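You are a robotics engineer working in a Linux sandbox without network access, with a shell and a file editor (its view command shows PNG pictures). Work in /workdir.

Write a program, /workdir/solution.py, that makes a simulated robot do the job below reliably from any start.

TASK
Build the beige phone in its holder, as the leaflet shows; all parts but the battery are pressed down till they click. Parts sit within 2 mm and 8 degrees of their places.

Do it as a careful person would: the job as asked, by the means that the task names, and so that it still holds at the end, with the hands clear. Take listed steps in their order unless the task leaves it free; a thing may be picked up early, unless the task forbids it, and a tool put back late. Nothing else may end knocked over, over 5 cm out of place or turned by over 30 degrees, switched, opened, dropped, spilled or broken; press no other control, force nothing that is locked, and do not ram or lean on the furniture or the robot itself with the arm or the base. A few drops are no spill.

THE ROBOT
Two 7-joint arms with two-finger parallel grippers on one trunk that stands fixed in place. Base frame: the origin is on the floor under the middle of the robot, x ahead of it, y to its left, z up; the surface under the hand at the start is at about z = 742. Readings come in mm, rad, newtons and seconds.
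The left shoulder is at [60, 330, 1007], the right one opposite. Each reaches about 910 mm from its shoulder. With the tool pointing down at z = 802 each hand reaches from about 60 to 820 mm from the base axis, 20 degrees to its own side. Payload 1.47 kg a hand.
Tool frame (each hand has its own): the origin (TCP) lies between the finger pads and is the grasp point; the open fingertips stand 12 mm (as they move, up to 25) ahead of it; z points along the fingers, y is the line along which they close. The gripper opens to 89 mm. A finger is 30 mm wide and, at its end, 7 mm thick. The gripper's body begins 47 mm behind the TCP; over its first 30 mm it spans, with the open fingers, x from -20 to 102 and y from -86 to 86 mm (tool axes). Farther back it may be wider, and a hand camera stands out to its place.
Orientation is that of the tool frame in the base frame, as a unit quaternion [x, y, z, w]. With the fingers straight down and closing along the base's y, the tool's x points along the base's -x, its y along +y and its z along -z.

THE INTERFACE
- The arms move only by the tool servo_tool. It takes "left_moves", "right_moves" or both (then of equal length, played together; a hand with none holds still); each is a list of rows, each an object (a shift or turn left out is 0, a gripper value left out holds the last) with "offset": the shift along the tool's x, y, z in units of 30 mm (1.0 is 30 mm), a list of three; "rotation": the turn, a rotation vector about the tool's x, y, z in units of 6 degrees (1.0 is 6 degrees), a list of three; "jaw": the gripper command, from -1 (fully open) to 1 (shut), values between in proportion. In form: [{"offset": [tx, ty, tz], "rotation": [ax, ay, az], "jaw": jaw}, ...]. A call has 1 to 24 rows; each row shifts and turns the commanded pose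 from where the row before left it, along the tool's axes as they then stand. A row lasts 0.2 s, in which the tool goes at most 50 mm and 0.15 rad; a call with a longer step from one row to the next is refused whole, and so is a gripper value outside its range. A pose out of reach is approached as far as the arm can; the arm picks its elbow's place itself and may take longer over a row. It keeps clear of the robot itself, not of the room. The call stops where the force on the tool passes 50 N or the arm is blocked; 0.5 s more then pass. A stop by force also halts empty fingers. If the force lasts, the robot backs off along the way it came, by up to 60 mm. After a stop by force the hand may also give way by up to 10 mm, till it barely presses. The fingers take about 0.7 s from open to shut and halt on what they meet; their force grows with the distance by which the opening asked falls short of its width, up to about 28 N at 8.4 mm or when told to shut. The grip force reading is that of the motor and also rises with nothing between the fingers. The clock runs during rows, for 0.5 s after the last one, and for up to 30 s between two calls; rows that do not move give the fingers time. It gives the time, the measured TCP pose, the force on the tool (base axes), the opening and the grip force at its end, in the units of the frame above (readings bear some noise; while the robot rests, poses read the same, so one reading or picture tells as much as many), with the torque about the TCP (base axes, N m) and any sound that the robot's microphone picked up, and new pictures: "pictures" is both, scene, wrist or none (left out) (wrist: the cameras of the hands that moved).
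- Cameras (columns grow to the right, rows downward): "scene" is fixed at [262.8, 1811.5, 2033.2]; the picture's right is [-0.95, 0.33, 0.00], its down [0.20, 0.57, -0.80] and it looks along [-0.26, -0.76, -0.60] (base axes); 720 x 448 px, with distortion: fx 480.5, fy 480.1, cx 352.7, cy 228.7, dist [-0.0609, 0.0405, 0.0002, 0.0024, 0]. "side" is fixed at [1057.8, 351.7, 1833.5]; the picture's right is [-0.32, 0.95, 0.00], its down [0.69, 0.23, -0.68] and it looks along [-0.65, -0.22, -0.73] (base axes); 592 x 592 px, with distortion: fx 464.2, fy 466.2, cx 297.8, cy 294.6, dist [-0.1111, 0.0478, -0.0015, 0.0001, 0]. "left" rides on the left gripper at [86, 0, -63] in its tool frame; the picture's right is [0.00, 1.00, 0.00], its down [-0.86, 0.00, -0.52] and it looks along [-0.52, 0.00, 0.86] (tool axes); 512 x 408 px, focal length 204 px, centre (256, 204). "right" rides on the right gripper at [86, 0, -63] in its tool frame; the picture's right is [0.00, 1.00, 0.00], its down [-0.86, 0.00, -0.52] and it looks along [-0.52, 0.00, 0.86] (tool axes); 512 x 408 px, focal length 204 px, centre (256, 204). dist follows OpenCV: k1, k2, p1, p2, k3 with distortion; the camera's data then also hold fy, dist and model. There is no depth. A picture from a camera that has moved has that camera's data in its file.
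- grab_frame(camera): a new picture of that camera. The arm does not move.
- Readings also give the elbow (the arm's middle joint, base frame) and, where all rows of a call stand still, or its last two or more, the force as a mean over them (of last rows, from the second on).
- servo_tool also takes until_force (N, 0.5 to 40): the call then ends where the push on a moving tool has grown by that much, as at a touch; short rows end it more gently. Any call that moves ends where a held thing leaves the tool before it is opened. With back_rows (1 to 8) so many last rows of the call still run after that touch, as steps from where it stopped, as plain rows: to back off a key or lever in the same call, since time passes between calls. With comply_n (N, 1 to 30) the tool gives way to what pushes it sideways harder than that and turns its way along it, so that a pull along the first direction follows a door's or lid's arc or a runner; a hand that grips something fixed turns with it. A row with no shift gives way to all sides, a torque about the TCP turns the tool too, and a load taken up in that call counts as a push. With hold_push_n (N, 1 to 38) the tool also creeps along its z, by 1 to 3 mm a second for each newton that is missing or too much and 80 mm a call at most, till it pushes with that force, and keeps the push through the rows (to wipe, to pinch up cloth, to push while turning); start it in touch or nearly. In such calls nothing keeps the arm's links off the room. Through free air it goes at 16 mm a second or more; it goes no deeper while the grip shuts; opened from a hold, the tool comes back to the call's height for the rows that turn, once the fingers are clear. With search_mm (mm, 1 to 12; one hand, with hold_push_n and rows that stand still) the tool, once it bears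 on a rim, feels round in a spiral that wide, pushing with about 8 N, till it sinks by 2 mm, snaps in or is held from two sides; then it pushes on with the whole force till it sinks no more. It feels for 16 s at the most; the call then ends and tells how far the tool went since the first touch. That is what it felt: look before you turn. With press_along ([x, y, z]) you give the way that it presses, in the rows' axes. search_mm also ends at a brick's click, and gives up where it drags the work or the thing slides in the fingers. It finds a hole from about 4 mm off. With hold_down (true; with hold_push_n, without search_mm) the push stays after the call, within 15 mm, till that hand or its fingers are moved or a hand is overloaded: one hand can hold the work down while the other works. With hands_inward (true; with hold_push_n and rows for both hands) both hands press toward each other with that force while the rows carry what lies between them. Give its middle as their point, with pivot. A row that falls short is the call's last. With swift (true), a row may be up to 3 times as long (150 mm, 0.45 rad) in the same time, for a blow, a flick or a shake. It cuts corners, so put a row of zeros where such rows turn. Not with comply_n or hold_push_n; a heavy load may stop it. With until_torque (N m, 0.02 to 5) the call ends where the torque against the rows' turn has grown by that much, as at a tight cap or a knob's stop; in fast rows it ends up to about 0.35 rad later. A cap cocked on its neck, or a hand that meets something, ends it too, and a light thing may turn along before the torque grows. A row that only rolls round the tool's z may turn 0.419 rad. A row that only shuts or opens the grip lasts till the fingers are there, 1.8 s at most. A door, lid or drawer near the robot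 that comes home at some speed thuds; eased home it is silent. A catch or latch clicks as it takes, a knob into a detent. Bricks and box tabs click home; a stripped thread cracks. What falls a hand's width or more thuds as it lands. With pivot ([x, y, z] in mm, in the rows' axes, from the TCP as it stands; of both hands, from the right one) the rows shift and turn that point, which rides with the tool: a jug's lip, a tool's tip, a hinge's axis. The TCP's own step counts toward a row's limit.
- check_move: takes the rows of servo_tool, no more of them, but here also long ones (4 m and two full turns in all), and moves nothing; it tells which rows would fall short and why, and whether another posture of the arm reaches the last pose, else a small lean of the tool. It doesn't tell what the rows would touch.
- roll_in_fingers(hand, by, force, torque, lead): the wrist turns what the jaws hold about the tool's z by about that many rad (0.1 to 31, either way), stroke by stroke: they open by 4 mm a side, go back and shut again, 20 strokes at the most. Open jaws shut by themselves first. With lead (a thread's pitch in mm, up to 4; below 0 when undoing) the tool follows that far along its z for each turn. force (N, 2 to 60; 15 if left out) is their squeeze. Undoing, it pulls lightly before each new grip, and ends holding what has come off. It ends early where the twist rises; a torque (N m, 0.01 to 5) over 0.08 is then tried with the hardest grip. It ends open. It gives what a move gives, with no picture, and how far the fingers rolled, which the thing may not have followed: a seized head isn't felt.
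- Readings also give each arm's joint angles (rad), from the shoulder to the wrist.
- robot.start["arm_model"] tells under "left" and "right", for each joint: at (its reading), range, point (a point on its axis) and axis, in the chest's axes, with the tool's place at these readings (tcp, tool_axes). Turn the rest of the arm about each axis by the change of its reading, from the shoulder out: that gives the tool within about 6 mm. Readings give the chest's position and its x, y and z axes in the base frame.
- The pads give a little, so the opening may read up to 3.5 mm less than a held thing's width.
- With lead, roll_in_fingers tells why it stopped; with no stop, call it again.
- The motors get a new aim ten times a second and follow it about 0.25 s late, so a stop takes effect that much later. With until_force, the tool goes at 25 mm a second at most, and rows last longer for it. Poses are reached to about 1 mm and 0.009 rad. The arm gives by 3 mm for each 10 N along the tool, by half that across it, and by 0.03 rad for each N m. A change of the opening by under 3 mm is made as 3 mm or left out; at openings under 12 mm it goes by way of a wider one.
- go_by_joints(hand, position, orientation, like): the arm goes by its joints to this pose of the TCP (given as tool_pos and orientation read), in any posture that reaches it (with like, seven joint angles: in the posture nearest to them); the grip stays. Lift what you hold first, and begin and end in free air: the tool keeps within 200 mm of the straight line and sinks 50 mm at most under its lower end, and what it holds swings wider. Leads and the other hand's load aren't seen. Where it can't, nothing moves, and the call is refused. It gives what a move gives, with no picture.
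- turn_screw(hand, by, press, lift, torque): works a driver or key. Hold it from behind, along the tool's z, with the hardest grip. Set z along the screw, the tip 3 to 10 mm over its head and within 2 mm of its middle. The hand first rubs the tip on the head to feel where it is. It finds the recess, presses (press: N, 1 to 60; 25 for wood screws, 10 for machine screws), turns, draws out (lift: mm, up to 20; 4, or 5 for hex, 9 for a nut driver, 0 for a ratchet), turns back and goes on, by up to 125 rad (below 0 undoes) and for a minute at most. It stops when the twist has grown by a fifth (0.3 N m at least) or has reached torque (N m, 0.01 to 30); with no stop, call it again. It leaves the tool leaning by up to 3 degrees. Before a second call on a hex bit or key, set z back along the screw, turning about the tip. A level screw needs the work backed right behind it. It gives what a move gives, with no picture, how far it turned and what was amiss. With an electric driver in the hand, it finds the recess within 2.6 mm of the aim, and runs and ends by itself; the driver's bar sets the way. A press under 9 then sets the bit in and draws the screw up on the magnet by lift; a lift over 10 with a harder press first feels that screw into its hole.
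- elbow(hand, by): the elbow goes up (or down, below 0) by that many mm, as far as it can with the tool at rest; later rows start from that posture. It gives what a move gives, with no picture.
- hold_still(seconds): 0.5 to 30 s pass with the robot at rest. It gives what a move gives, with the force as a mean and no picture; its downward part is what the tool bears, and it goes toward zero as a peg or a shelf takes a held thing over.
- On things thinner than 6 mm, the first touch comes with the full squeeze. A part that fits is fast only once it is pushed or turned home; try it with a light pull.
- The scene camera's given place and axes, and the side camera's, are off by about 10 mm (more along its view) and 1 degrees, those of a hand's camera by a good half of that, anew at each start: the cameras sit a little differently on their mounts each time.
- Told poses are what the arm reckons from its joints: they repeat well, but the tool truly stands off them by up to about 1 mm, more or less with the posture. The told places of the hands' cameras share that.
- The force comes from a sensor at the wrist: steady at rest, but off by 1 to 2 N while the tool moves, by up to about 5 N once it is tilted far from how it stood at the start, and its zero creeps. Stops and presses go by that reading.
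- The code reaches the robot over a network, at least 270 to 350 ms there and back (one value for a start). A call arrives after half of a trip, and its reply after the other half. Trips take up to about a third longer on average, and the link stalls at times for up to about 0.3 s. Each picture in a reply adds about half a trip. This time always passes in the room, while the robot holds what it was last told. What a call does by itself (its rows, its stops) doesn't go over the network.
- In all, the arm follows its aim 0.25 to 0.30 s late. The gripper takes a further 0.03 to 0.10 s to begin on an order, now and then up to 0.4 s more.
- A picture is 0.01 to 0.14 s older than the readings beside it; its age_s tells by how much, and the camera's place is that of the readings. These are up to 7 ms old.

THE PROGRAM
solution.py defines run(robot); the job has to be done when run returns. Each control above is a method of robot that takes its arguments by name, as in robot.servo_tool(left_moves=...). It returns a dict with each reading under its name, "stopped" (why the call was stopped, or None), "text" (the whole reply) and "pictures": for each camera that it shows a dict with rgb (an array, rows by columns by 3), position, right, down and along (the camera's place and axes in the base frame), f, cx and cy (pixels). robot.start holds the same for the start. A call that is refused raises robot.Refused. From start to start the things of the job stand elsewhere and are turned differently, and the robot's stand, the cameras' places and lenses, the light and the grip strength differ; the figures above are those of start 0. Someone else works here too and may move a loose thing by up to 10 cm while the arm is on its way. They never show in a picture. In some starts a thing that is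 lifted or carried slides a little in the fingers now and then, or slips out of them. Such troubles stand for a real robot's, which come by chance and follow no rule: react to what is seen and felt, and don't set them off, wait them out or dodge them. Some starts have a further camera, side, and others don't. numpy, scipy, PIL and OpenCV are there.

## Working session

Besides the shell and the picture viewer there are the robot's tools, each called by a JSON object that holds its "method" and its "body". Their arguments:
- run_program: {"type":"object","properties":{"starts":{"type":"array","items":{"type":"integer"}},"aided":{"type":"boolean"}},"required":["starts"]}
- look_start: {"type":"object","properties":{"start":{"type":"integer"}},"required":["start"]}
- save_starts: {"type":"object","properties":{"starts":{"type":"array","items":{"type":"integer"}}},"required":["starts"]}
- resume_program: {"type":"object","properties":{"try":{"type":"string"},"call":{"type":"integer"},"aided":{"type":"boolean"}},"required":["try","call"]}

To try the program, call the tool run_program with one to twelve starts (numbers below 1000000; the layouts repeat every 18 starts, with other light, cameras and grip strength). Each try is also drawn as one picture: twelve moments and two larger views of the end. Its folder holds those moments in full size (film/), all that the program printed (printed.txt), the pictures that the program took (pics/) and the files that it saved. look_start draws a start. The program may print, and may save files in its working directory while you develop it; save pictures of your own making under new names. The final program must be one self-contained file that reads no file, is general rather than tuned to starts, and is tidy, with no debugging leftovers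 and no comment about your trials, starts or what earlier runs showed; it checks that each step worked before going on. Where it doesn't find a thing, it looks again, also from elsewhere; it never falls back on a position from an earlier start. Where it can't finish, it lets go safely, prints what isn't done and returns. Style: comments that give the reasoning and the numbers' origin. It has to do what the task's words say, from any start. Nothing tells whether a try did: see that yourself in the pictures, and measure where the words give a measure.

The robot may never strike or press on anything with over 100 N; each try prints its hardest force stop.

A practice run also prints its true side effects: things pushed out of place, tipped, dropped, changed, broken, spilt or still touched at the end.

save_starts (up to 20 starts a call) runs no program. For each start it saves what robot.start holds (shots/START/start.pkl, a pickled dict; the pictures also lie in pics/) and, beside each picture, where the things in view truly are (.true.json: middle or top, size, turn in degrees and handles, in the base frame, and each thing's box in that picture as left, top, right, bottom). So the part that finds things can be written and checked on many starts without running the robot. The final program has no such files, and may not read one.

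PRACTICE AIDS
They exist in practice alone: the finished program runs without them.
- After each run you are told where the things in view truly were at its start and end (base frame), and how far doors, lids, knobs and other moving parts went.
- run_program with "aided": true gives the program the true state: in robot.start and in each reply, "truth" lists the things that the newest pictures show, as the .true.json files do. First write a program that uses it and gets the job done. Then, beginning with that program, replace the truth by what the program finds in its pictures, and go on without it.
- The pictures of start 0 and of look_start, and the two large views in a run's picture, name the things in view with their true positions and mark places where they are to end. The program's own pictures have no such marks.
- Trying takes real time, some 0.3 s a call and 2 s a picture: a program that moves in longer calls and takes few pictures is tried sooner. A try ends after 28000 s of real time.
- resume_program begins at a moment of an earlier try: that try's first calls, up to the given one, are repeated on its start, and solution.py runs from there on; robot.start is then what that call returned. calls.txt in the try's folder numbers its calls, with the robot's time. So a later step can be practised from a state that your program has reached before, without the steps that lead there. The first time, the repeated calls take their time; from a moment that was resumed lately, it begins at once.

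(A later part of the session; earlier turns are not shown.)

```bash
cd /workdir; ls; wc -l src/*.py; cat src/a_geom.py
```

```text
__pycache__
data.py
exp1.py
exp2.py
exp3.py
exp4.py
exp_common.py
exp_survey.py
explib.py
mk.sh
old
pics
runs
sheet.py
shots
show_truth.py
solution.py
src
start0
t1.py
t2.py
t3.py
t4.py
t5.py
t6.py
t7.py
t8.py
v
  141 src/a_geom.py
  142 src/b_arm.py
  125 src/c_frame.py
  408 total
import itertools

import cv2
import numpy as np
from scipy.optimize import least_squares
from scipy.spatial.transform import Rotation

# ---------------------------------------------------------------------------------------------
# Geometry. Lengths are mm and angles degrees. A pose is a 4 x 4 matrix into the base frame.
# ---------------------------------------------------------------------------------------------
UP = np.array([0.0, 0.0, 1.0])


def turn(axes, *angles):
    """The rotation by these angles about these (moving) axes."""
    return Rotation.from_euler(axes.upper(), angles if len(axes) > 1 else angles[0], degrees=True).as_matrix()


def pose(rotation=None, position=(0, 0, 0)):
    matrix = np.eye(4)
    matrix[:3, :3] = np.eye(3) if rotation is None else rotation
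    matrix[:3, 3] = position
    return matrix


def carry(matrix, points):
    """Points of a pose's own frame in the frame that the pose is given in."""
    return np.asarray(points, float) @ matrix[:3, :3].T + matrix[:3, 3]


def inverse(matrix):
    return pose(matrix[:3, :3].T, -matrix[:3, :3].T @ matrix[:3, 3])


def shifted(matrix, by):
    return pose(matrix[:3, :3], matrix[:3, 3] + by)


def wrap(angle, period=360.0):
    return (angle + period / 2) % period - period / 2


def bearing(vector):
    return np.degrees(np.arctan2(vector[1], vector[0]))


def towards(angle):
    return np.array([np.cos(np.radians(angle)), np.sin(np.radians(angle)), 0.0])


def angle_between(a, b):
    """The angle of the rotation from one pose to another."""
    return np.degrees(Rotation.from_matrix(a[:3, :3].T @ b[:3, :3]).magnitude())


def tilt_of(matrix):
    return np.degrees(np.arccos(np.clip(matrix[2, 2], -1, 1)))


def tool_turn(heading, lean=0.0, roll=0.0):
    """Fingers down, the camera's side of the hand toward `heading`. A positive lean raises that side."""
    return turn('zyx', heading, -lean, 180 + roll)


def tool_angles(matrix):
    heading, pitch, roll = Rotation.from_matrix(matrix[:3, :3]).as_euler('ZYX', degrees=True)
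    return np.array([heading, -pitch, wrap(roll - 180)])


# The hand, from the robot's description.
CAMERA_MOUNT = pose(np.array([[0, 1, 0], [-0.8558, 0, -0.5173], [-0.5173, 0, 0.8558]]).T, (86, 0, -63))
FULL_OPENING = 88.8
FINGER_HALF_WIDTH = 15.0
FINGER_THICKNESS = 7.0


def tip_depth(opening):
    """How far the fingertips stand ahead of the TCP. They swing on a 55 mm link: 12 mm open, 25 at most."""
    return np.sqrt(55.0 ** 2 - (35.5 - (FULL_OPENING - opening) / 2) ** 2) - 29.8


class Shot:
    """A picture of a hand's camera and the pose that the tool had."""

    def __init__(self, arm, picture, opening):
        self.arm, self.opening = arm, opening
        self.rgb = np.asarray(picture['rgb'])[..., :3]
        self.focal = picture['f']
        self.centre = np.array([picture['cx'], picture['cy']]) - 0.5
        axes = Rotation.from_matrix(np.array([picture['right'], picture['down'], picture['along']]).T)
        # The camera's told place has more digits than the tool's readings, so the tool's pose comes from it.
        self.tool = pose(axes.as_matrix(), picture['position']) @ inverse(CAMERA_MOUNT)

    @property
    def camera(self):
        return self.tool @ self.arm.mount

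    def pixels(self, points, camera=None):
        camera = self.camera if camera is None else camera
        local = (points - camera[:3, 3]) @ camera[:3, :3]
        return self.centre + self.focal * local[..., :2] / np.maximum(local[..., 2:], 1.0)

    def on_level(self, pixels, level, camera=None):
        """Where the rays of these pixels meet a level plane."""
        camera = self.camera if camera is None else camera
        local = (np.asarray(pixels, float) - self.centre) / self.focal
        rays = np.concatenate([local, np.ones_like(local[..., :1])], -1) @ camera[:3, :3].T
        return camera[:3, 3] + rays * (level - camera[2, 3]) / np.minimum(rays[..., 2:], -1e-3)

    def clear_view(self, margin):
        """A map that is 1 where the hand hides nothing; `margin` is added to the fingers all round."""
        clear = np.ones(self.rgb.shape[:2], np.uint8)
        tip, inner = tip_depth(self.opening), self.opening / 2 - margin
        half = FINGER_HALF_WIDTH + margin
        # From the tip to the palm: (distance behind the tip, how far the finger and its links stand out).
        outline = [(-margin, FINGER_THICKNESS), (20, FINGER_THICKNESS + 2), (22, 16), (40, 20), (45, 40), (75, 45)]
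        for side, ends in itertools.product((-1, 1), zip(outline, outline[1:])):
            corners = [(x, side * y, tip - back) for back, out in ends
                       for x in (-half, half) for y in (inner, inner + out + 2 * margin)]
            hull = cv2.convexHull(self.pixels(np.array(corners), self.arm.mount).astype(np.float32))
            cv2.fillConvexPoly(clear, np.round(hull * 16).astype(np.int32), 0, shift=4)
        palm = self.pixels(np.array([0.0, 0.0, -15.0]), self.arm.mount)
        clear[int(palm[1]):] = 0
        clear[[0, -1]] = clear[:, [0, -1]] = 0
        return clear


def sample(image, pixels):
    """The image's values at these pixels, interpolated; 0 outside."""
    flat = pixels.reshape(-1, pixels.shape[-2], 2).astype(np.float32)
    values = cv2.remap(image, flat, None, cv2.INTER_LINEAR, borderMode=cv2.BORDER_CONSTANT)
    return values.reshape(pixels.shape[:-1] + image.shape[2:])


def level_grid(centre, half, step, level):
    """A square grid of points on a level plane; rows run along y and columns along x."""
    ticks = np.arange(-half, half + step / 2, step)
    x, y = np.meshgrid(centre[0] + ticks, centre[1] + ticks)
    return np.stack([x, y, np.full_like(x, level)], -1)
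```

```bash
cd /workdir; cat src/b_arm.py src/c_frame.py; cat data.py exp_common.py mk.sh show_truth.py
```

```text
# ---------------------------------------------------------------------------------------------
# One arm
# ---------------------------------------------------------------------------------------------
WRIST_BEHIND_TCP = 247.0  # from the arm model: the sixth joint lies this far behind the TCP
WRIST_OFFSET = 76.0       # and this far off the tool's axis
STRETCH = 636.0           # shoulder to sixth joint is 649 mm when straight; the rest keeps the elbow bent
WRIST_TURN = 175.0        # the seventh joint's range, either way
ROWS_PER_CALL = 24
ROW_SHIFT, ROW_TURN = 30.0, 6.0  # the rows' units
TRAVEL_STEP = 40.0        # a row may go 50 mm and 8.6 degrees
TURN_STEP = 7.5


class Trouble(Exception):
    """A step did not go as it should."""


class Arm:
    """Moves one hand and keeps its latest readings."""

    def __init__(self, robot, side):
        self.robot, self.side = robot, side
        model = robot.start['arm_model'][side]
        chest = pose(np.array(robot.start['chest axes']).T, robot.start['chest position'])
        self.shoulder = carry(chest, model['point'][0])
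        self.wrist_sense = -np.sign(np.dot(model['axis'][6], np.array(model['tool_axes'])[2]))
        self.mount = CAMERA_MOUNT.copy()  # the camera's pose in the tool; calibration corrects it
        self.phone = None                 # the phone frame's pose as this arm's joints and camera reckon it
        self.reading_error = np.zeros(3)
        self.heard = ''
        self.note(robot.start)
        self.shot = self.shot_from(robot.start)

    def note(self, reply):
        side = self.side
        self.reply = reply
        self.tool = pose(Rotation.from_quat(reply[side + '_orientation']).as_matrix(),
                         reply[side + '_tool_pos'] + self.reading_error)
        self.opening = reply[side + '_gripper_width']
        self.force = np.array(reply[side + '_force'], float)
        self.joints = reply[side + '_joint angles']
        return reply

    def shot_from(self, reply):
        self.shot = Shot(self, reply['pictures'][self.side], self.opening)
        self.reading_error = self.shot.tool[:3, 3] - reply[self.side + '_tool_pos']
        self.tool = self.shot.tool
        return self.shot

    def servo(self, rows, **options):
        return self.note(self.robot.servo_tool(**{self.side + '_moves': rows}, **options))

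    def look(self):
        """A picture at rest; pictures lag the readings, so the arm stands still first."""
        return self.shot_from(self.servo([{}], pictures='wrist'))

    def spare_reach(self, tool):
        """By how much the arm could stretch further at this pose."""
        axis = tool[:3, 2]
        flange = tool[:3, 3] - WRIST_BEHIND_TCP * axis - self.shoulder
        along = flange @ axis
        return STRETCH - np.hypot(np.linalg.norm(flange - along * axis) - WRIST_OFFSET, along)

    def outward(self, point):
        return bearing(np.asarray(point) - self.shoulder)

    def twist(self, tool):
        """Roughly the seventh joint's angle: 0 with the camera's side away from the shoulder."""
        return wrap(tool_angles(tool)[0] - self.outward(tool[:3, 3]))

    def rows_through(self, waypoints):
        """Rows along straight lines through (pose, mm per row) pairs, turning the way that the wrist can."""
        rows, here = [], self.tool
        wrist = self.wrist_sense * np.degrees(self.joints[6])
        for goal, step in waypoints:
            start, change = tool_angles(here), wrap(tool_angles(goal) - tool_angles(here))
            twisted = wrist + wrap(self.twist(goal) - self.twist(here))
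            if abs(change[0]) > 20:
                twisted = wrap(twisted)
            change[0] = twisted - wrist + wrap(self.outward(goal[:3, 3]) - self.outward(here[:3, 3]))
            wrist = twisted
            way = goal[:3, 3] - here[:3, 3]
            count = max(1, int(np.ceil(max(np.linalg.norm(way) / step, np.abs(change).sum() / TURN_STEP))))
            for i in range(1, count + 1):
                there = pose(tool_turn(*(start + change * i / count)), here[:3, 3] + way / count)
                move = inverse(here) @ there
                rows.append({'offset': (move[:3, 3] / ROW_SHIFT).tolist(),
                             'rotation': (Rotation.from_matrix(move[:3, :3]).as_rotvec(degrees=True)
                                          / ROW_TURN).tolist()})
                here = there
        return rows

    def follow(self, waypoints, opening=None, **options):
        """Goes through the waypoints. Returns why it stopped early, or None."""
        rows = self.rows_through(waypoints)
        if opening is not None:
            rows[0]['jaw'] = float(np.clip(1 - 2 * opening / FULL_OPENING, -1, 1))
        for first in range(0, len(rows), ROWS_PER_CALL):
            stopped = self.servo(rows[first:first + ROWS_PER_CALL], **options)['stopped']
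            if stopped:
                return stopped
        return None

    def is_at(self, goal, within):
        return np.linalg.norm(self.tool[:3, 3] - goal[:3, 3]) < within and angle_between(self.tool, goal) < within

    def travel(self, goal, level, opening=None, step=TRAVEL_STEP):
        """Goes up till the whole hand is above `level`, across, and down to the goal."""
        def lifted(tool):
            return shifted(tool, UP * max(0.0, level - hand_outline(tool, self.opening)[:, 2].min()))

        for _ in range(3):
            way = [(lifted(self.tool), step), (lifted(goal), step), (goal, step)]
            self.follow(way, opening)
            if not self.is_at(goal, 2.5) and self.is_at(goal, 15.0):
                self.follow([(goal, step / 4)])
            if self.is_at(goal, 2.5):
                return
            print('MISS', self.side, self.reply['stopped'], self.tool[:3, 3] - goal[:3, 3], angle_between(self.tool, goal), self.joints)
            self.change_posture(shifted(lifted(goal), 60 * UP), shifted(lifted(self.tool), 60 * UP))
        raise Trouble(f'the {self.side} arm does not reach {np.round(goal[:3, 3])}')

    def change_posture(self, goal, start):
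        """For a goal that the joints cannot reach along a straight line. The hand may sink 50 mm on the way."""
        self.follow([(start, TRAVEL_STEP)])
        try:
            self.note(self.robot.go_by_joints(hand=self.side, position=(goal[:3, 3] - self.reading_error).tolist(),
                                              orientation=Rotation.from_matrix(goal[:3, :3]).as_quat().tolist()))
        except self.robot.Refused as refusal:
            raise Trouble(f'the {self.side} arm has no posture for {np.round(goal[:3, 3])}') from refusal


def hand_outline(tool, opening):
    """The hand's outermost corners: fingertips, palm, camera and wrist."""
    tip, finger = tip_depth(opening), opening / 2 + FINGER_THICKNESS
    corners = [(x, y, tip) for x in (-FINGER_HALF_WIDTH, FINGER_HALF_WIDTH) for y in (-finger, finger)]
    corners += [(x, y, -47) for x in (-20, 20) for y in (-86, 86)]
    corners += [(x, y, z) for x, z in ((102, -47), (115, -77)) for y in (-30, 30)]
    corners += [(x, y, z) for x in (-45, 45) for y in (-60, 60) for z in (-77, -150)]
    return carry(tool, corners)


# ---------------------------------------------------------------------------------------------
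# The phone's frame in its holder. Its own axes: x to the right and y to the cameras' end as the
# leaflet draws it, origin in the middle of the rim's top. Sizes are measured on the kit.
# ---------------------------------------------------------------------------------------------
TABLE = 742.0           # the task's figure; calibration refines it
RIM_ABOVE_MAT = 25.0
POCKET_PLAY = 0.6       # a pocket is this much wider than its part
POCKETS = {             # the middle of each pocket and the size of its part
    'new main board': (9.0, 46.0, 44, 31), 'port board': (1.5, -63.0, 24, 18),
    'earpiece': (14.5, 69.5, 16, 8), 'front camera': (-5.5, 69.5, 8, 8),
    'main camera': (-24.0, 65.0, 14, 14), 'wide camera': (-24.0, 44.5, 11, 11),
    'headphone socket': (-17.0, -65.0, 7, 14), 'vibration motor': (-27.5, -59.5, 9, 9),
    'speaker box': (23.2, -61.5, 14, 17), 'new battery': (-0.5, -11.0, 58, 76)}


def pocket_edges(names):
    """Points on the pockets' upper edges, and at each the direction to the brighter rim."""
    points, normals = [], []
    for name in names:
        middle, half = np.array(POCKETS[name][:2]), (np.array(POCKETS[name][2:]) + POCKET_PLAY) / 2
        for normal in np.array([(1, 0), (-1, 0), (0, 1), (0, -1)]):
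            along = normal[::-1]
            length = abs(along @ half) - 1.5
            for offset in np.linspace(-length, length, int(length) + 1):
                points.append([*(middle + normal * half + along * offset), 0])
                normals.append([*normal, 0])
    return np.array(points), np.array(normals, float)


def find_edges(shot, frame, points, normals, reach):
    """Looks across each edge, `reach` mm either way, for the steepest rise in brightness.

    Returns which edges were in view, which were found, and their pixels."""
    step, span = 0.1, 8
    offsets = np.arange(-reach - step * span / 2, reach + step * span / 2 + 0.01, step)
    pixels = shot.pixels(carry(frame, points[:, None] + normals[:, None] * offsets[:, None]))
    grey = cv2.cvtColor(shot.rgb, cv2.COLOR_RGB2GRAY).astype(np.float32)
    profile = np.log(np.maximum(cv2.remap(grey, pixels.astype(np.float32), None, cv2.INTER_CUBIC), 0) + 10)
    rise = profile[:, span:] - profile[:, :-span]
    best = rise.argmax(1)
    in_view = sample(shot.clear_view(3.0), pixels).min(1) > 0
    found = in_view & (rise.max(1) > 0.05) & (best > 0) & (best < rise.shape[1] - 1)
    return in_view, found, pixels[np.arange(len(points)), best + span // 2]


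def edge_misses(shot, camera, frame, points, normals, pixels):
    """How far, on the frame's plane, the found edges lie off the drawn ones."""
    return ((carry(inverse(frame), shot.on_level(pixels, frame[2, 3], camera)) - points) * normals).sum(1)


def fit_frame(arm, shots, matches):
    """Fits the camera's mount and the frame's pose to the pockets' edges in these shots.

    Starts from each shot's match, sets both on the arm, and returns the share of edges that agree to 0.5 mm."""
    points, normals = pocket_edges(POCKETS)

    def unpack(values):
        return CAMERA_MOUNT @ pose(turn('xyz', *values[3:6]), values[:3]), pose(turn('z', values[9]), values[6:9])

    def misses(values):
        mount, frame = unpack(values)
        return np.concatenate([edge_misses(shot, shot.tool @ mount, frame, points[found], normals[found], pixels[found])
                               for shot, (_, found, pixels) in zip(shots, edges)])

    def residuals(values):
        # Weak pulls toward the told mount and table height settle what these shots leave open.
        return np.r_[misses(values), values[:3] / 10, values[3:6], (values[8] - TABLE - RIM_ABOVE_MAT) / 2]

    every = np.ones(len(points), bool)
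    edges = [(every, every, shot.pixels(carry(frame, scale * points))) for shot, (_, frame, scale) in zip(shots, matches)]
    values = np.r_[np.zeros(6), matches[0][1][:3, 3], bearing(matches[0][1][:3, 0])]
    for reach in (2.5, 1.5, 1.0, 1.0):
        values = least_squares(residuals, values, loss='soft_l1', f_scale=reach / 5).x
        arm.mount, arm.phone = unpack(values)
        edges = [find_edges(shot, arm.phone, points, normals, reach) for shot in shots]
    print('cal', arm.side, np.round(values, 2), np.median(np.abs(misses(values))))
    return (np.abs(misses(values)) < 0.5).sum() / max(sum(in_view.sum() for in_view, _, _ in edges), 100)


def is_mat_blue(rgb):
    red, green, blue = np.moveaxis(rgb.astype(np.float32), -1, 0)
    return (red < 0.62 * green) & (green > 0.68 * blue) & (blue > 0.9 * green) & (blue > 45)


def find_mat(shots):
    """The middle of the largest blue patch at table height in front of the robot, or None."""
    grid = level_grid((600, 0), 600, 5.0, TABLE)
    blue = np.zeros(grid.shape[:2], np.uint8)
    for shot in shots:
        blue |= sample(is_mat_blue(shot.rgb).astype(np.uint8), shot.pixels(grid))
    count, labels, stats, _ = cv2.connectedComponentsWithStats(blue)
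    if count < 2 or stats[1:, cv2.CC_STAT_AREA].max() < 800:  # an eighth of the mat
        return None
    patch = grid[labels == 1 + stats[1:, cv2.CC_STAT_AREA].argmax()]
    return np.array([*cv2.minAreaRect(patch[:, :2].astype(np.float32))[0], TABLE])


def match_frame(shot, near, half, turns, scales=(0.94, 1.0, 1.06)):
    """Slides a drawing of the frame over the shot, seen from above. Returns the best (score, pose, scale)."""
    step = 1.0
    grid = level_grid(near, half + 110, step, TABLE + RIM_ABOVE_MAT)
    pixels = shot.pixels(grid)
    # The least of the three colours: high on the grey frame, low on the black holder and the blue mat.
    view = sample(shot.rgb.min(2).astype(np.float32) * shot.clear_view(0.0), pixels)
    drawing = np.zeros((441, 441), np.float32)
    for (x, y, width, length), shade in [((0, 0, 71, 154), 1.0)] + [(pocket, 0.6) for pocket in POCKETS.values()]:
        drawing[round(220 + 2 * y - length):round(221 + 2 * y + length),
                round(220 + 2 * x - width):round(221 + 2 * x + width)] = shade
    drawing = cv2.GaussianBlur(drawing, (0, 0), 1.5)

    def detail(image):
        return image - 0.8 * cv2.GaussianBlur(image, (0, 0), 6)

    grain = np.indices(view.shape).sum(0) % 2  # keeps the correlation defined where nothing is in view
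    view, best = detail(view + grain.astype(np.float32)), (-1.0, None, 1.0)
    for angle, scale in itertools.product(turns, scales):
        warp = cv2.getRotationMatrix2D((220, 220), -angle, scale / 2)
        warp[:, 2] -= 110
        scores = cv2.matchTemplate(view, detail(cv2.warpAffine(drawing, warp, (221, 221))), cv2.TM_CCOEFF_NORMED)
        row, column = np.unravel_index(scores.argmax(), scores.shape)
        if scores[row, column] > best[0]:
            best = (scores[row, column], pose(turn('z', angle), grid[row + 110, column + 110]), scale)
    return best


import pickle,glob,re
for f in ('a_geom','b_arm','c_frame'): exec(open(f'/workdir/old/{f}.py').read())
np.set_printoptions(precision=2,suppress=True,linewidth=170)
class FakeArm: pass
def load(s,run='009'):
    log,cal=pickle.load(open(f'/workdir/runs/{run}_start{s}/log.pkl','rb'))
    arms={}
    for h,(m,p) in cal.items():
        a=arms[h]=FakeArm();a.mount=m;a.phone=p;a.side=h
    S=[];T={}
    for l in log:
        if l['side'] not in arms: continue
        sh=Shot(arms[l['side']],l['pic'],l['opening']);sh.tag=l['tag'];T={**T,**{t['name']:t for t in l['truth'] or []}};sh.truth=T;S.append(sh)
    return S,arms
STARTS=[0,1,2,3,4,5,6,7,9,12,14,15]
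NAMES=list(POCKETS)+['flex cable','upper cover','lower cover','back shell','camera window']
import pickle, time
NAMES=list(POCKETS)+['flex cable','upper cover','lower cover','back shell','camera window']
def view_pose(arm, point, height, heading, own=0, floor=45):
    """A pose with the camera `height` above the point, leaning out as far as the reach asks."""
    out = towards(arm.outward(point))
    for back, lean in [(0, lean) for lean in range(0, 31, 3)] + [(back, 30) for back in range(10, 400, 10)]:
        rotation = Rotation.from_rotvec(np.cross(out, UP) * lean, degrees=True).as_matrix() @ tool_turn(heading, own)
        tool = pose(rotation, point + height * UP - back * out - rotation @ CAMERA_MOUNT[:3, 3])
        tool = shifted(tool, UP * max(0, TABLE + floor - hand_outline(tool, FULL_OPENING)[:, 2].min()))
        if arm.spare_reach(tool) > 0:
            break
    return tool
def park(arm):
    side = np.sign(arm.shoulder[1])
    arm.travel(pose(tool_turn(10 * side), arm.shoulder + (270, 70 * side, 30)), TABLE + 150, FULL_OPENING)
def run(robot):
    import contextlib,traceback
    np.set_printoptions(precision=2,suppress=True,linewidth=200)
    with open('out.txt','w') as f, contextlib.redirect_stdout(f):
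        try: run2(robot)
        except Exception: traceback.print_exc(file=f)
        pickle.dump((LOG,CAL),open('log.pkl','wb'))
LOG=[];CAL={};T={}
def keep(a,tag):
    s=a.look(); LOG.append(dict(tag=tag,side=a.side,pic=a.reply['pictures'][a.side],opening=a.opening,truth=a.reply.get('truth'),joints=a.joints)); T.update({t['name']:t for t in a.reply.get('truth') or []}); return s
def calibrate(a,frame):
    shots=[];ms=[];yaw=bearing(frame[:3,0]);c=frame[:3,3]
    for tw,ahead,aside,lean in ((-120,45,40,0),(-50,10,-30,25),(0,45,50,0),(0,45,-50,0),(60,10,30,25),(120,45,-40,0)):
        hd=a.outward(c)+tw*np.sign(a.shoulder[1])
        a.travel(view_pose(a,c+ahead*towards(hd)+aside*towards(hd+90),110,hd,lean),TABLE+60)
        shots.append(keep(a,'cal')); ms.append(match_frame(shots[-1],c,30,yaw+np.arange(-6,7,1.5),(.88,.92,.96,1,1.04,1.08,1.12)))
    q=fit_frame(a,shots,ms); print('q',round(q,2)); CAL[a.side]=(a.mount,a.phone)
def begin(robot):
    arms=[Arm(robot,h) for h in ('left','right')]; T.update({t['name']:t for t in robot.start['truth']})
    m=find_mat([a.shot for a in arms])
    return arms,max([match_frame(a.shot,m,120,range(-180,180,4),(1,)) for a in arms],key=lambda b:b[0])[1]
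def jaw(w): return float(np.clip(1-2*w/FULL_OPENING,-1,1))
def tip(a): return carry(a.tool,(0,0,tip_depth(a.opening)))
def say(a,tag,text=False):
    r=a.reply; print(tag,'tip',carry(inverse(a.phone),tip(a)),'ang',tool_angles(a.tool),'F',a.force,'w',a.opening,'g',r[a.side+'_finger_force'],'t',r['time_s'],r['stopped'],{k:v for k,v in r.items() if k.split('_')[0] not in('left','right','text','pictures','truth','time','stopped','chest position','chest axes')})
    if text: print(r['text'])
def resume(robot,run):
    st=pickle.load(open(f'/workdir/shots/{run.split("start")[1]}/start.pkl','rb')); cal=pickle.load(open(f'/workdir/runs/{run}/log.pkl','rb'))[1]
    now=robot.start; print(list(now))
    class R:
        start=st
    arms=[Arm(R,h) for h in ('left','right')]
    for a in arms:
        a.robot=robot; a.note(now)
        if a.side in cal: a.mount,a.phone=CAL[a.side]=cal[a.side]
    return arms
def say(a,tag,text=False):
    r=a.reply; F=a.force@a.phone[:3,:3]
    print(tag,'tip',carry(inverse(a.phone),tip(a)),'ang',tool_angles(inverse(a.phone)@a.tool),'F',F,'w',a.opening,'t',r['time_s'],(r['stopped'] or '')[:18],{k:v for k,v in r.items() if k.split('_')[0] not in('left','right','text','pictures','truth','time','stopped','chest position','chest axes') and 'joints allow' not in k and not k.startswith('stopped')} or '')
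    if text: print(r['text'])
_note=Arm.note
def note(self,reply):
    if reply.get('heard'): print('   HEARD',reply['heard'],reply['time_s'])
    return _note(self,reply)
Arm.note=note
def straight(a,goal):
    p0,R0=a.tool[:3,3],a.tool[:3,:3]; rv=Rotation.from_matrix(R0.T@goal[:3,:3]).as_rotvec(); d=goal[:3,3]-p0
    n=max(1,int(np.ceil(max(np.linalg.norm(d)/30,np.linalg.norm(rv)/.13)))); rows=[];R=R0
    for i in range(n):
        rows.append({'offset':(R.T@d/n/30).tolist(),'rotation':(np.degrees(rv)/n/6).tolist()}); R=R@Rotation.from_rotvec(rv/n).as_matrix()
    for i in range(0,n,24): a.servo(rows[i:i+24])
#!/bin/bash
cd /workdir; cat src/[a-y]_*.py "$@" > solution.py; python3 -m py_compile solution.py && wc -l solution.py
import json,sys,glob
def truth(s):
    d={}
    for f in glob.glob(f'shots/{s}/pics/*.true.json'):
        for t in json.load(open(f))['things']:
            d[t['name']]=t
    return d
if __name__=='__main__':
  for s in sys.argv[1:]:
    print('--',s)
    for n,t in sorted(truth(s).items()):
        print(f"{n:20s}",t['centre'],t['size'],t['yaw'],t['tilt'],t['foot_top_z'],{k:v for k,v in t.items() if k not in('name','centre','size','yaw','tilt','foot_top_z','box')} or '')
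```

```bash
cd /workdir; cat t7.py; cat t4.py; ls v runs | head -80; python3 show_truth.py 12
```

```text
from data import *
import sys
def mosaic(s,k=1.6,z=-21):
    S,arms=load(s); x,y=np.meshgrid(np.arange(-300,300,1/k),np.arange(175,-245,-1/k)); acc=0;w=1e-12
    for sh in S:
        P=carry(sh.arm.phone,np.stack([x,y,0*x+z],-1)); px=sh.pixels(P).astype(np.float32)
        c=sample(sh.clear_view(6),px).astype(np.float32); d=np.linalg.norm(P-sh.camera[:3,3],axis=-1)
        ww=c*(110/d)**30*((sh.camera[2,3]-745)/d)**10
        acc=acc+cv2.remap(sh.rgb,px,None,cv2.INTER_LINEAR)*ww[...,None]; w=w+ww
    im=np.clip(acc/w[...,None]*1.15,0,255).astype(np.uint8); cv2.putText(im,str(s),(5,25),0,1,(255,0,0),2); return im
if __name__=='__main__':
  m=[mosaic(int(s)) for s in sys.argv[1:]]
  cv2.imwrite('v/a.png',np.vstack([np.hstack(m[i:i+2]) for i in range(0,len(m),2)])[...,::-1])
from data import *
D={s:load(s) for s in STARTS}
def rect(sh,P,hx,hy,k):
    x,y=np.meshgrid(np.arange(-hx,hx,1/k)+.5/k,np.arange(hy,-hy,-1/k)-.5/k)
    Q=carry(P,np.stack([x,y,0*x],-1)); px=sh.pixels(Q).astype(np.float32)
    return cv2.remap(sh.rgb,px,None,cv2.INTER_CUBIC)
def views(name,k,pad=4,n=8,dz=0):
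    out=[]
    for s,(S,arms) in D.items():
        for sh in S:
            t=sh.truth.get(name)
            if sh.tag==name and t and t['tilt']<7:
                P=pose(turn('z',t['yaw']),[*t['centre'][:2],t['foot_top_z'][1]+dz])
                im=rect(sh,P,t['size'][0]/2+pad,t['size'][1]/2+pad,k); d=carry(inverse(P),sh.camera[:3,3])
                g=cv2.cvtColor(sh.rgb,cv2.COLOR_RGB2GRAY).astype(np.float32)
                out.append((np.linalg.norm(d),s,im,d))
    out.sort(key=lambda o:o[0])
    return out[:n]
if __name__=='__main__':
  rows=[]
  for name in ['earpiece','front camera','main camera','wide camera','headphone socket','vibration motor','speaker box']:
    ims=[]
    for _,s,im,d in views(name,8,n=40)[::2][:10]:
        c=np.zeros((200,192,3),np.uint8); c[:im.shape[0],:im.shape[1]]=np.clip(255*(im/255.)**.75*1.1,0,255); cv2.putText(c,f'{s} {d[0]:.0f},{d[1]:.0f}',(2,12),0,.4,(255,255,0)); ims.append(c)
    while len(ims)<10: ims.append(ims[0]*0)
    rows.append(np.hstack(ims)[:max(im.shape[0],130)])
  cv2.imwrite('v/a.png',np.vstack(rows)[...,::-1])
runs:
002_start12
003_start12
004_start12
005_start12
006_start12
007_start12
008_start0
008_start1
008_start2
008_start3
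008_start5
008_start8
009_start0
009_start1
009_start12
009_start14
009_start15
009_start2
009_start3
009_start4
009_start5
009_start6
009_start7
009_start9
010_start12
011_start12
012_start12
013_start12
014_start12
015_start12
016_start13
016_start16

v:
a.png
b.png
cal12.pkl
-- 12
back shell           [601.0, 215.0, 751.0] [72.0, 156.0, 19.0] -90.0 0 [742.0, 761.0] 
camera window        [429.0, 41.0, 751.0] [19.0, 38.0, 3.0] -102.0 0 [749.0, 752.0] 
charger board        [465.0, 360.0, 757.0] [56.0, 30.0, 16.0] -90.0 0 [749.0, 765.0] 
earpiece             [586.0, -135.0, 745.0] [16.0, 8.0, 5.0] -83.0 0 [742.0, 747.0] 
flex cable           [522.0, 119.0, 747.0] [14.0, 101.0, 6.0] -118.0 5 [742.0, 753.0] 
front camera         [454.0, 42.0, 745.0] [8.0, 8.0, 6.0] -90.0 0 [742.0, 747.0] 
headphone socket     [460.0, -105.0, 752.0] [7.0, 14.0, 5.0] -90.0 0 [749.0, 754.0] 
lower cover          [419.0, 140.0, 747.0] [52.0, 24.0, 6.0] -68.0 5 [742.0, 751.0] 
main camera          [417.0, 107.0, 749.0] [14.0, 14.0, 7.0] 75.0 42 [742.0, 756.0] 
new battery          [666.0, 119.0, 752.0] [58.0, 76.0, 6.0] -96.0 0 [749.0, 755.0] 
new main board       [599.0, -204.0, 749.0] [44.0, 31.0, 4.0] -97.0 19 [742.0, 756.0] 
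port board           [636.0, -70.0, 744.0] [24.0, 18.0, 4.0] -80.0 0 [742.0, 746.0] 
speaker box          [418.0, -3.0, 745.0] [14.0, 17.0, 5.0] -102.0 0 [742.0, 747.0] 
upper cover          [401.0, 269.0, 745.0] [48.0, 45.0, 6.0] -121.0 0 [742.0, 748.0] 
vibration motor      [393.0, -76.0, 744.0] [9.0, 9.0, 5.0] -155.0 0 [742.0, 747.0] 
wide camera          [489.0, -71.0, 745.0] [11.0, 11.0, 6.0] -68.0 0 [742.0, 748.0] 
```

View /workdir/start0/pics/000_left.png

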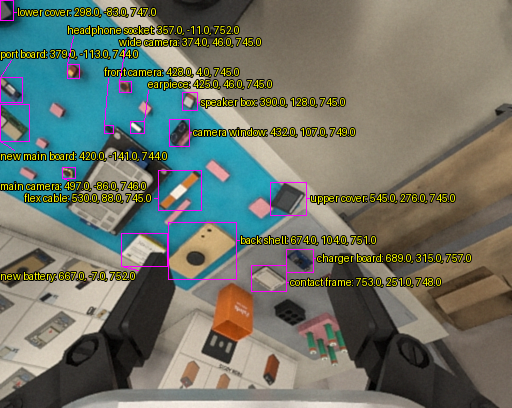

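```bash
cd /workdir; python3 t7.py 12 6 7 9
```

```text
(no output)
```

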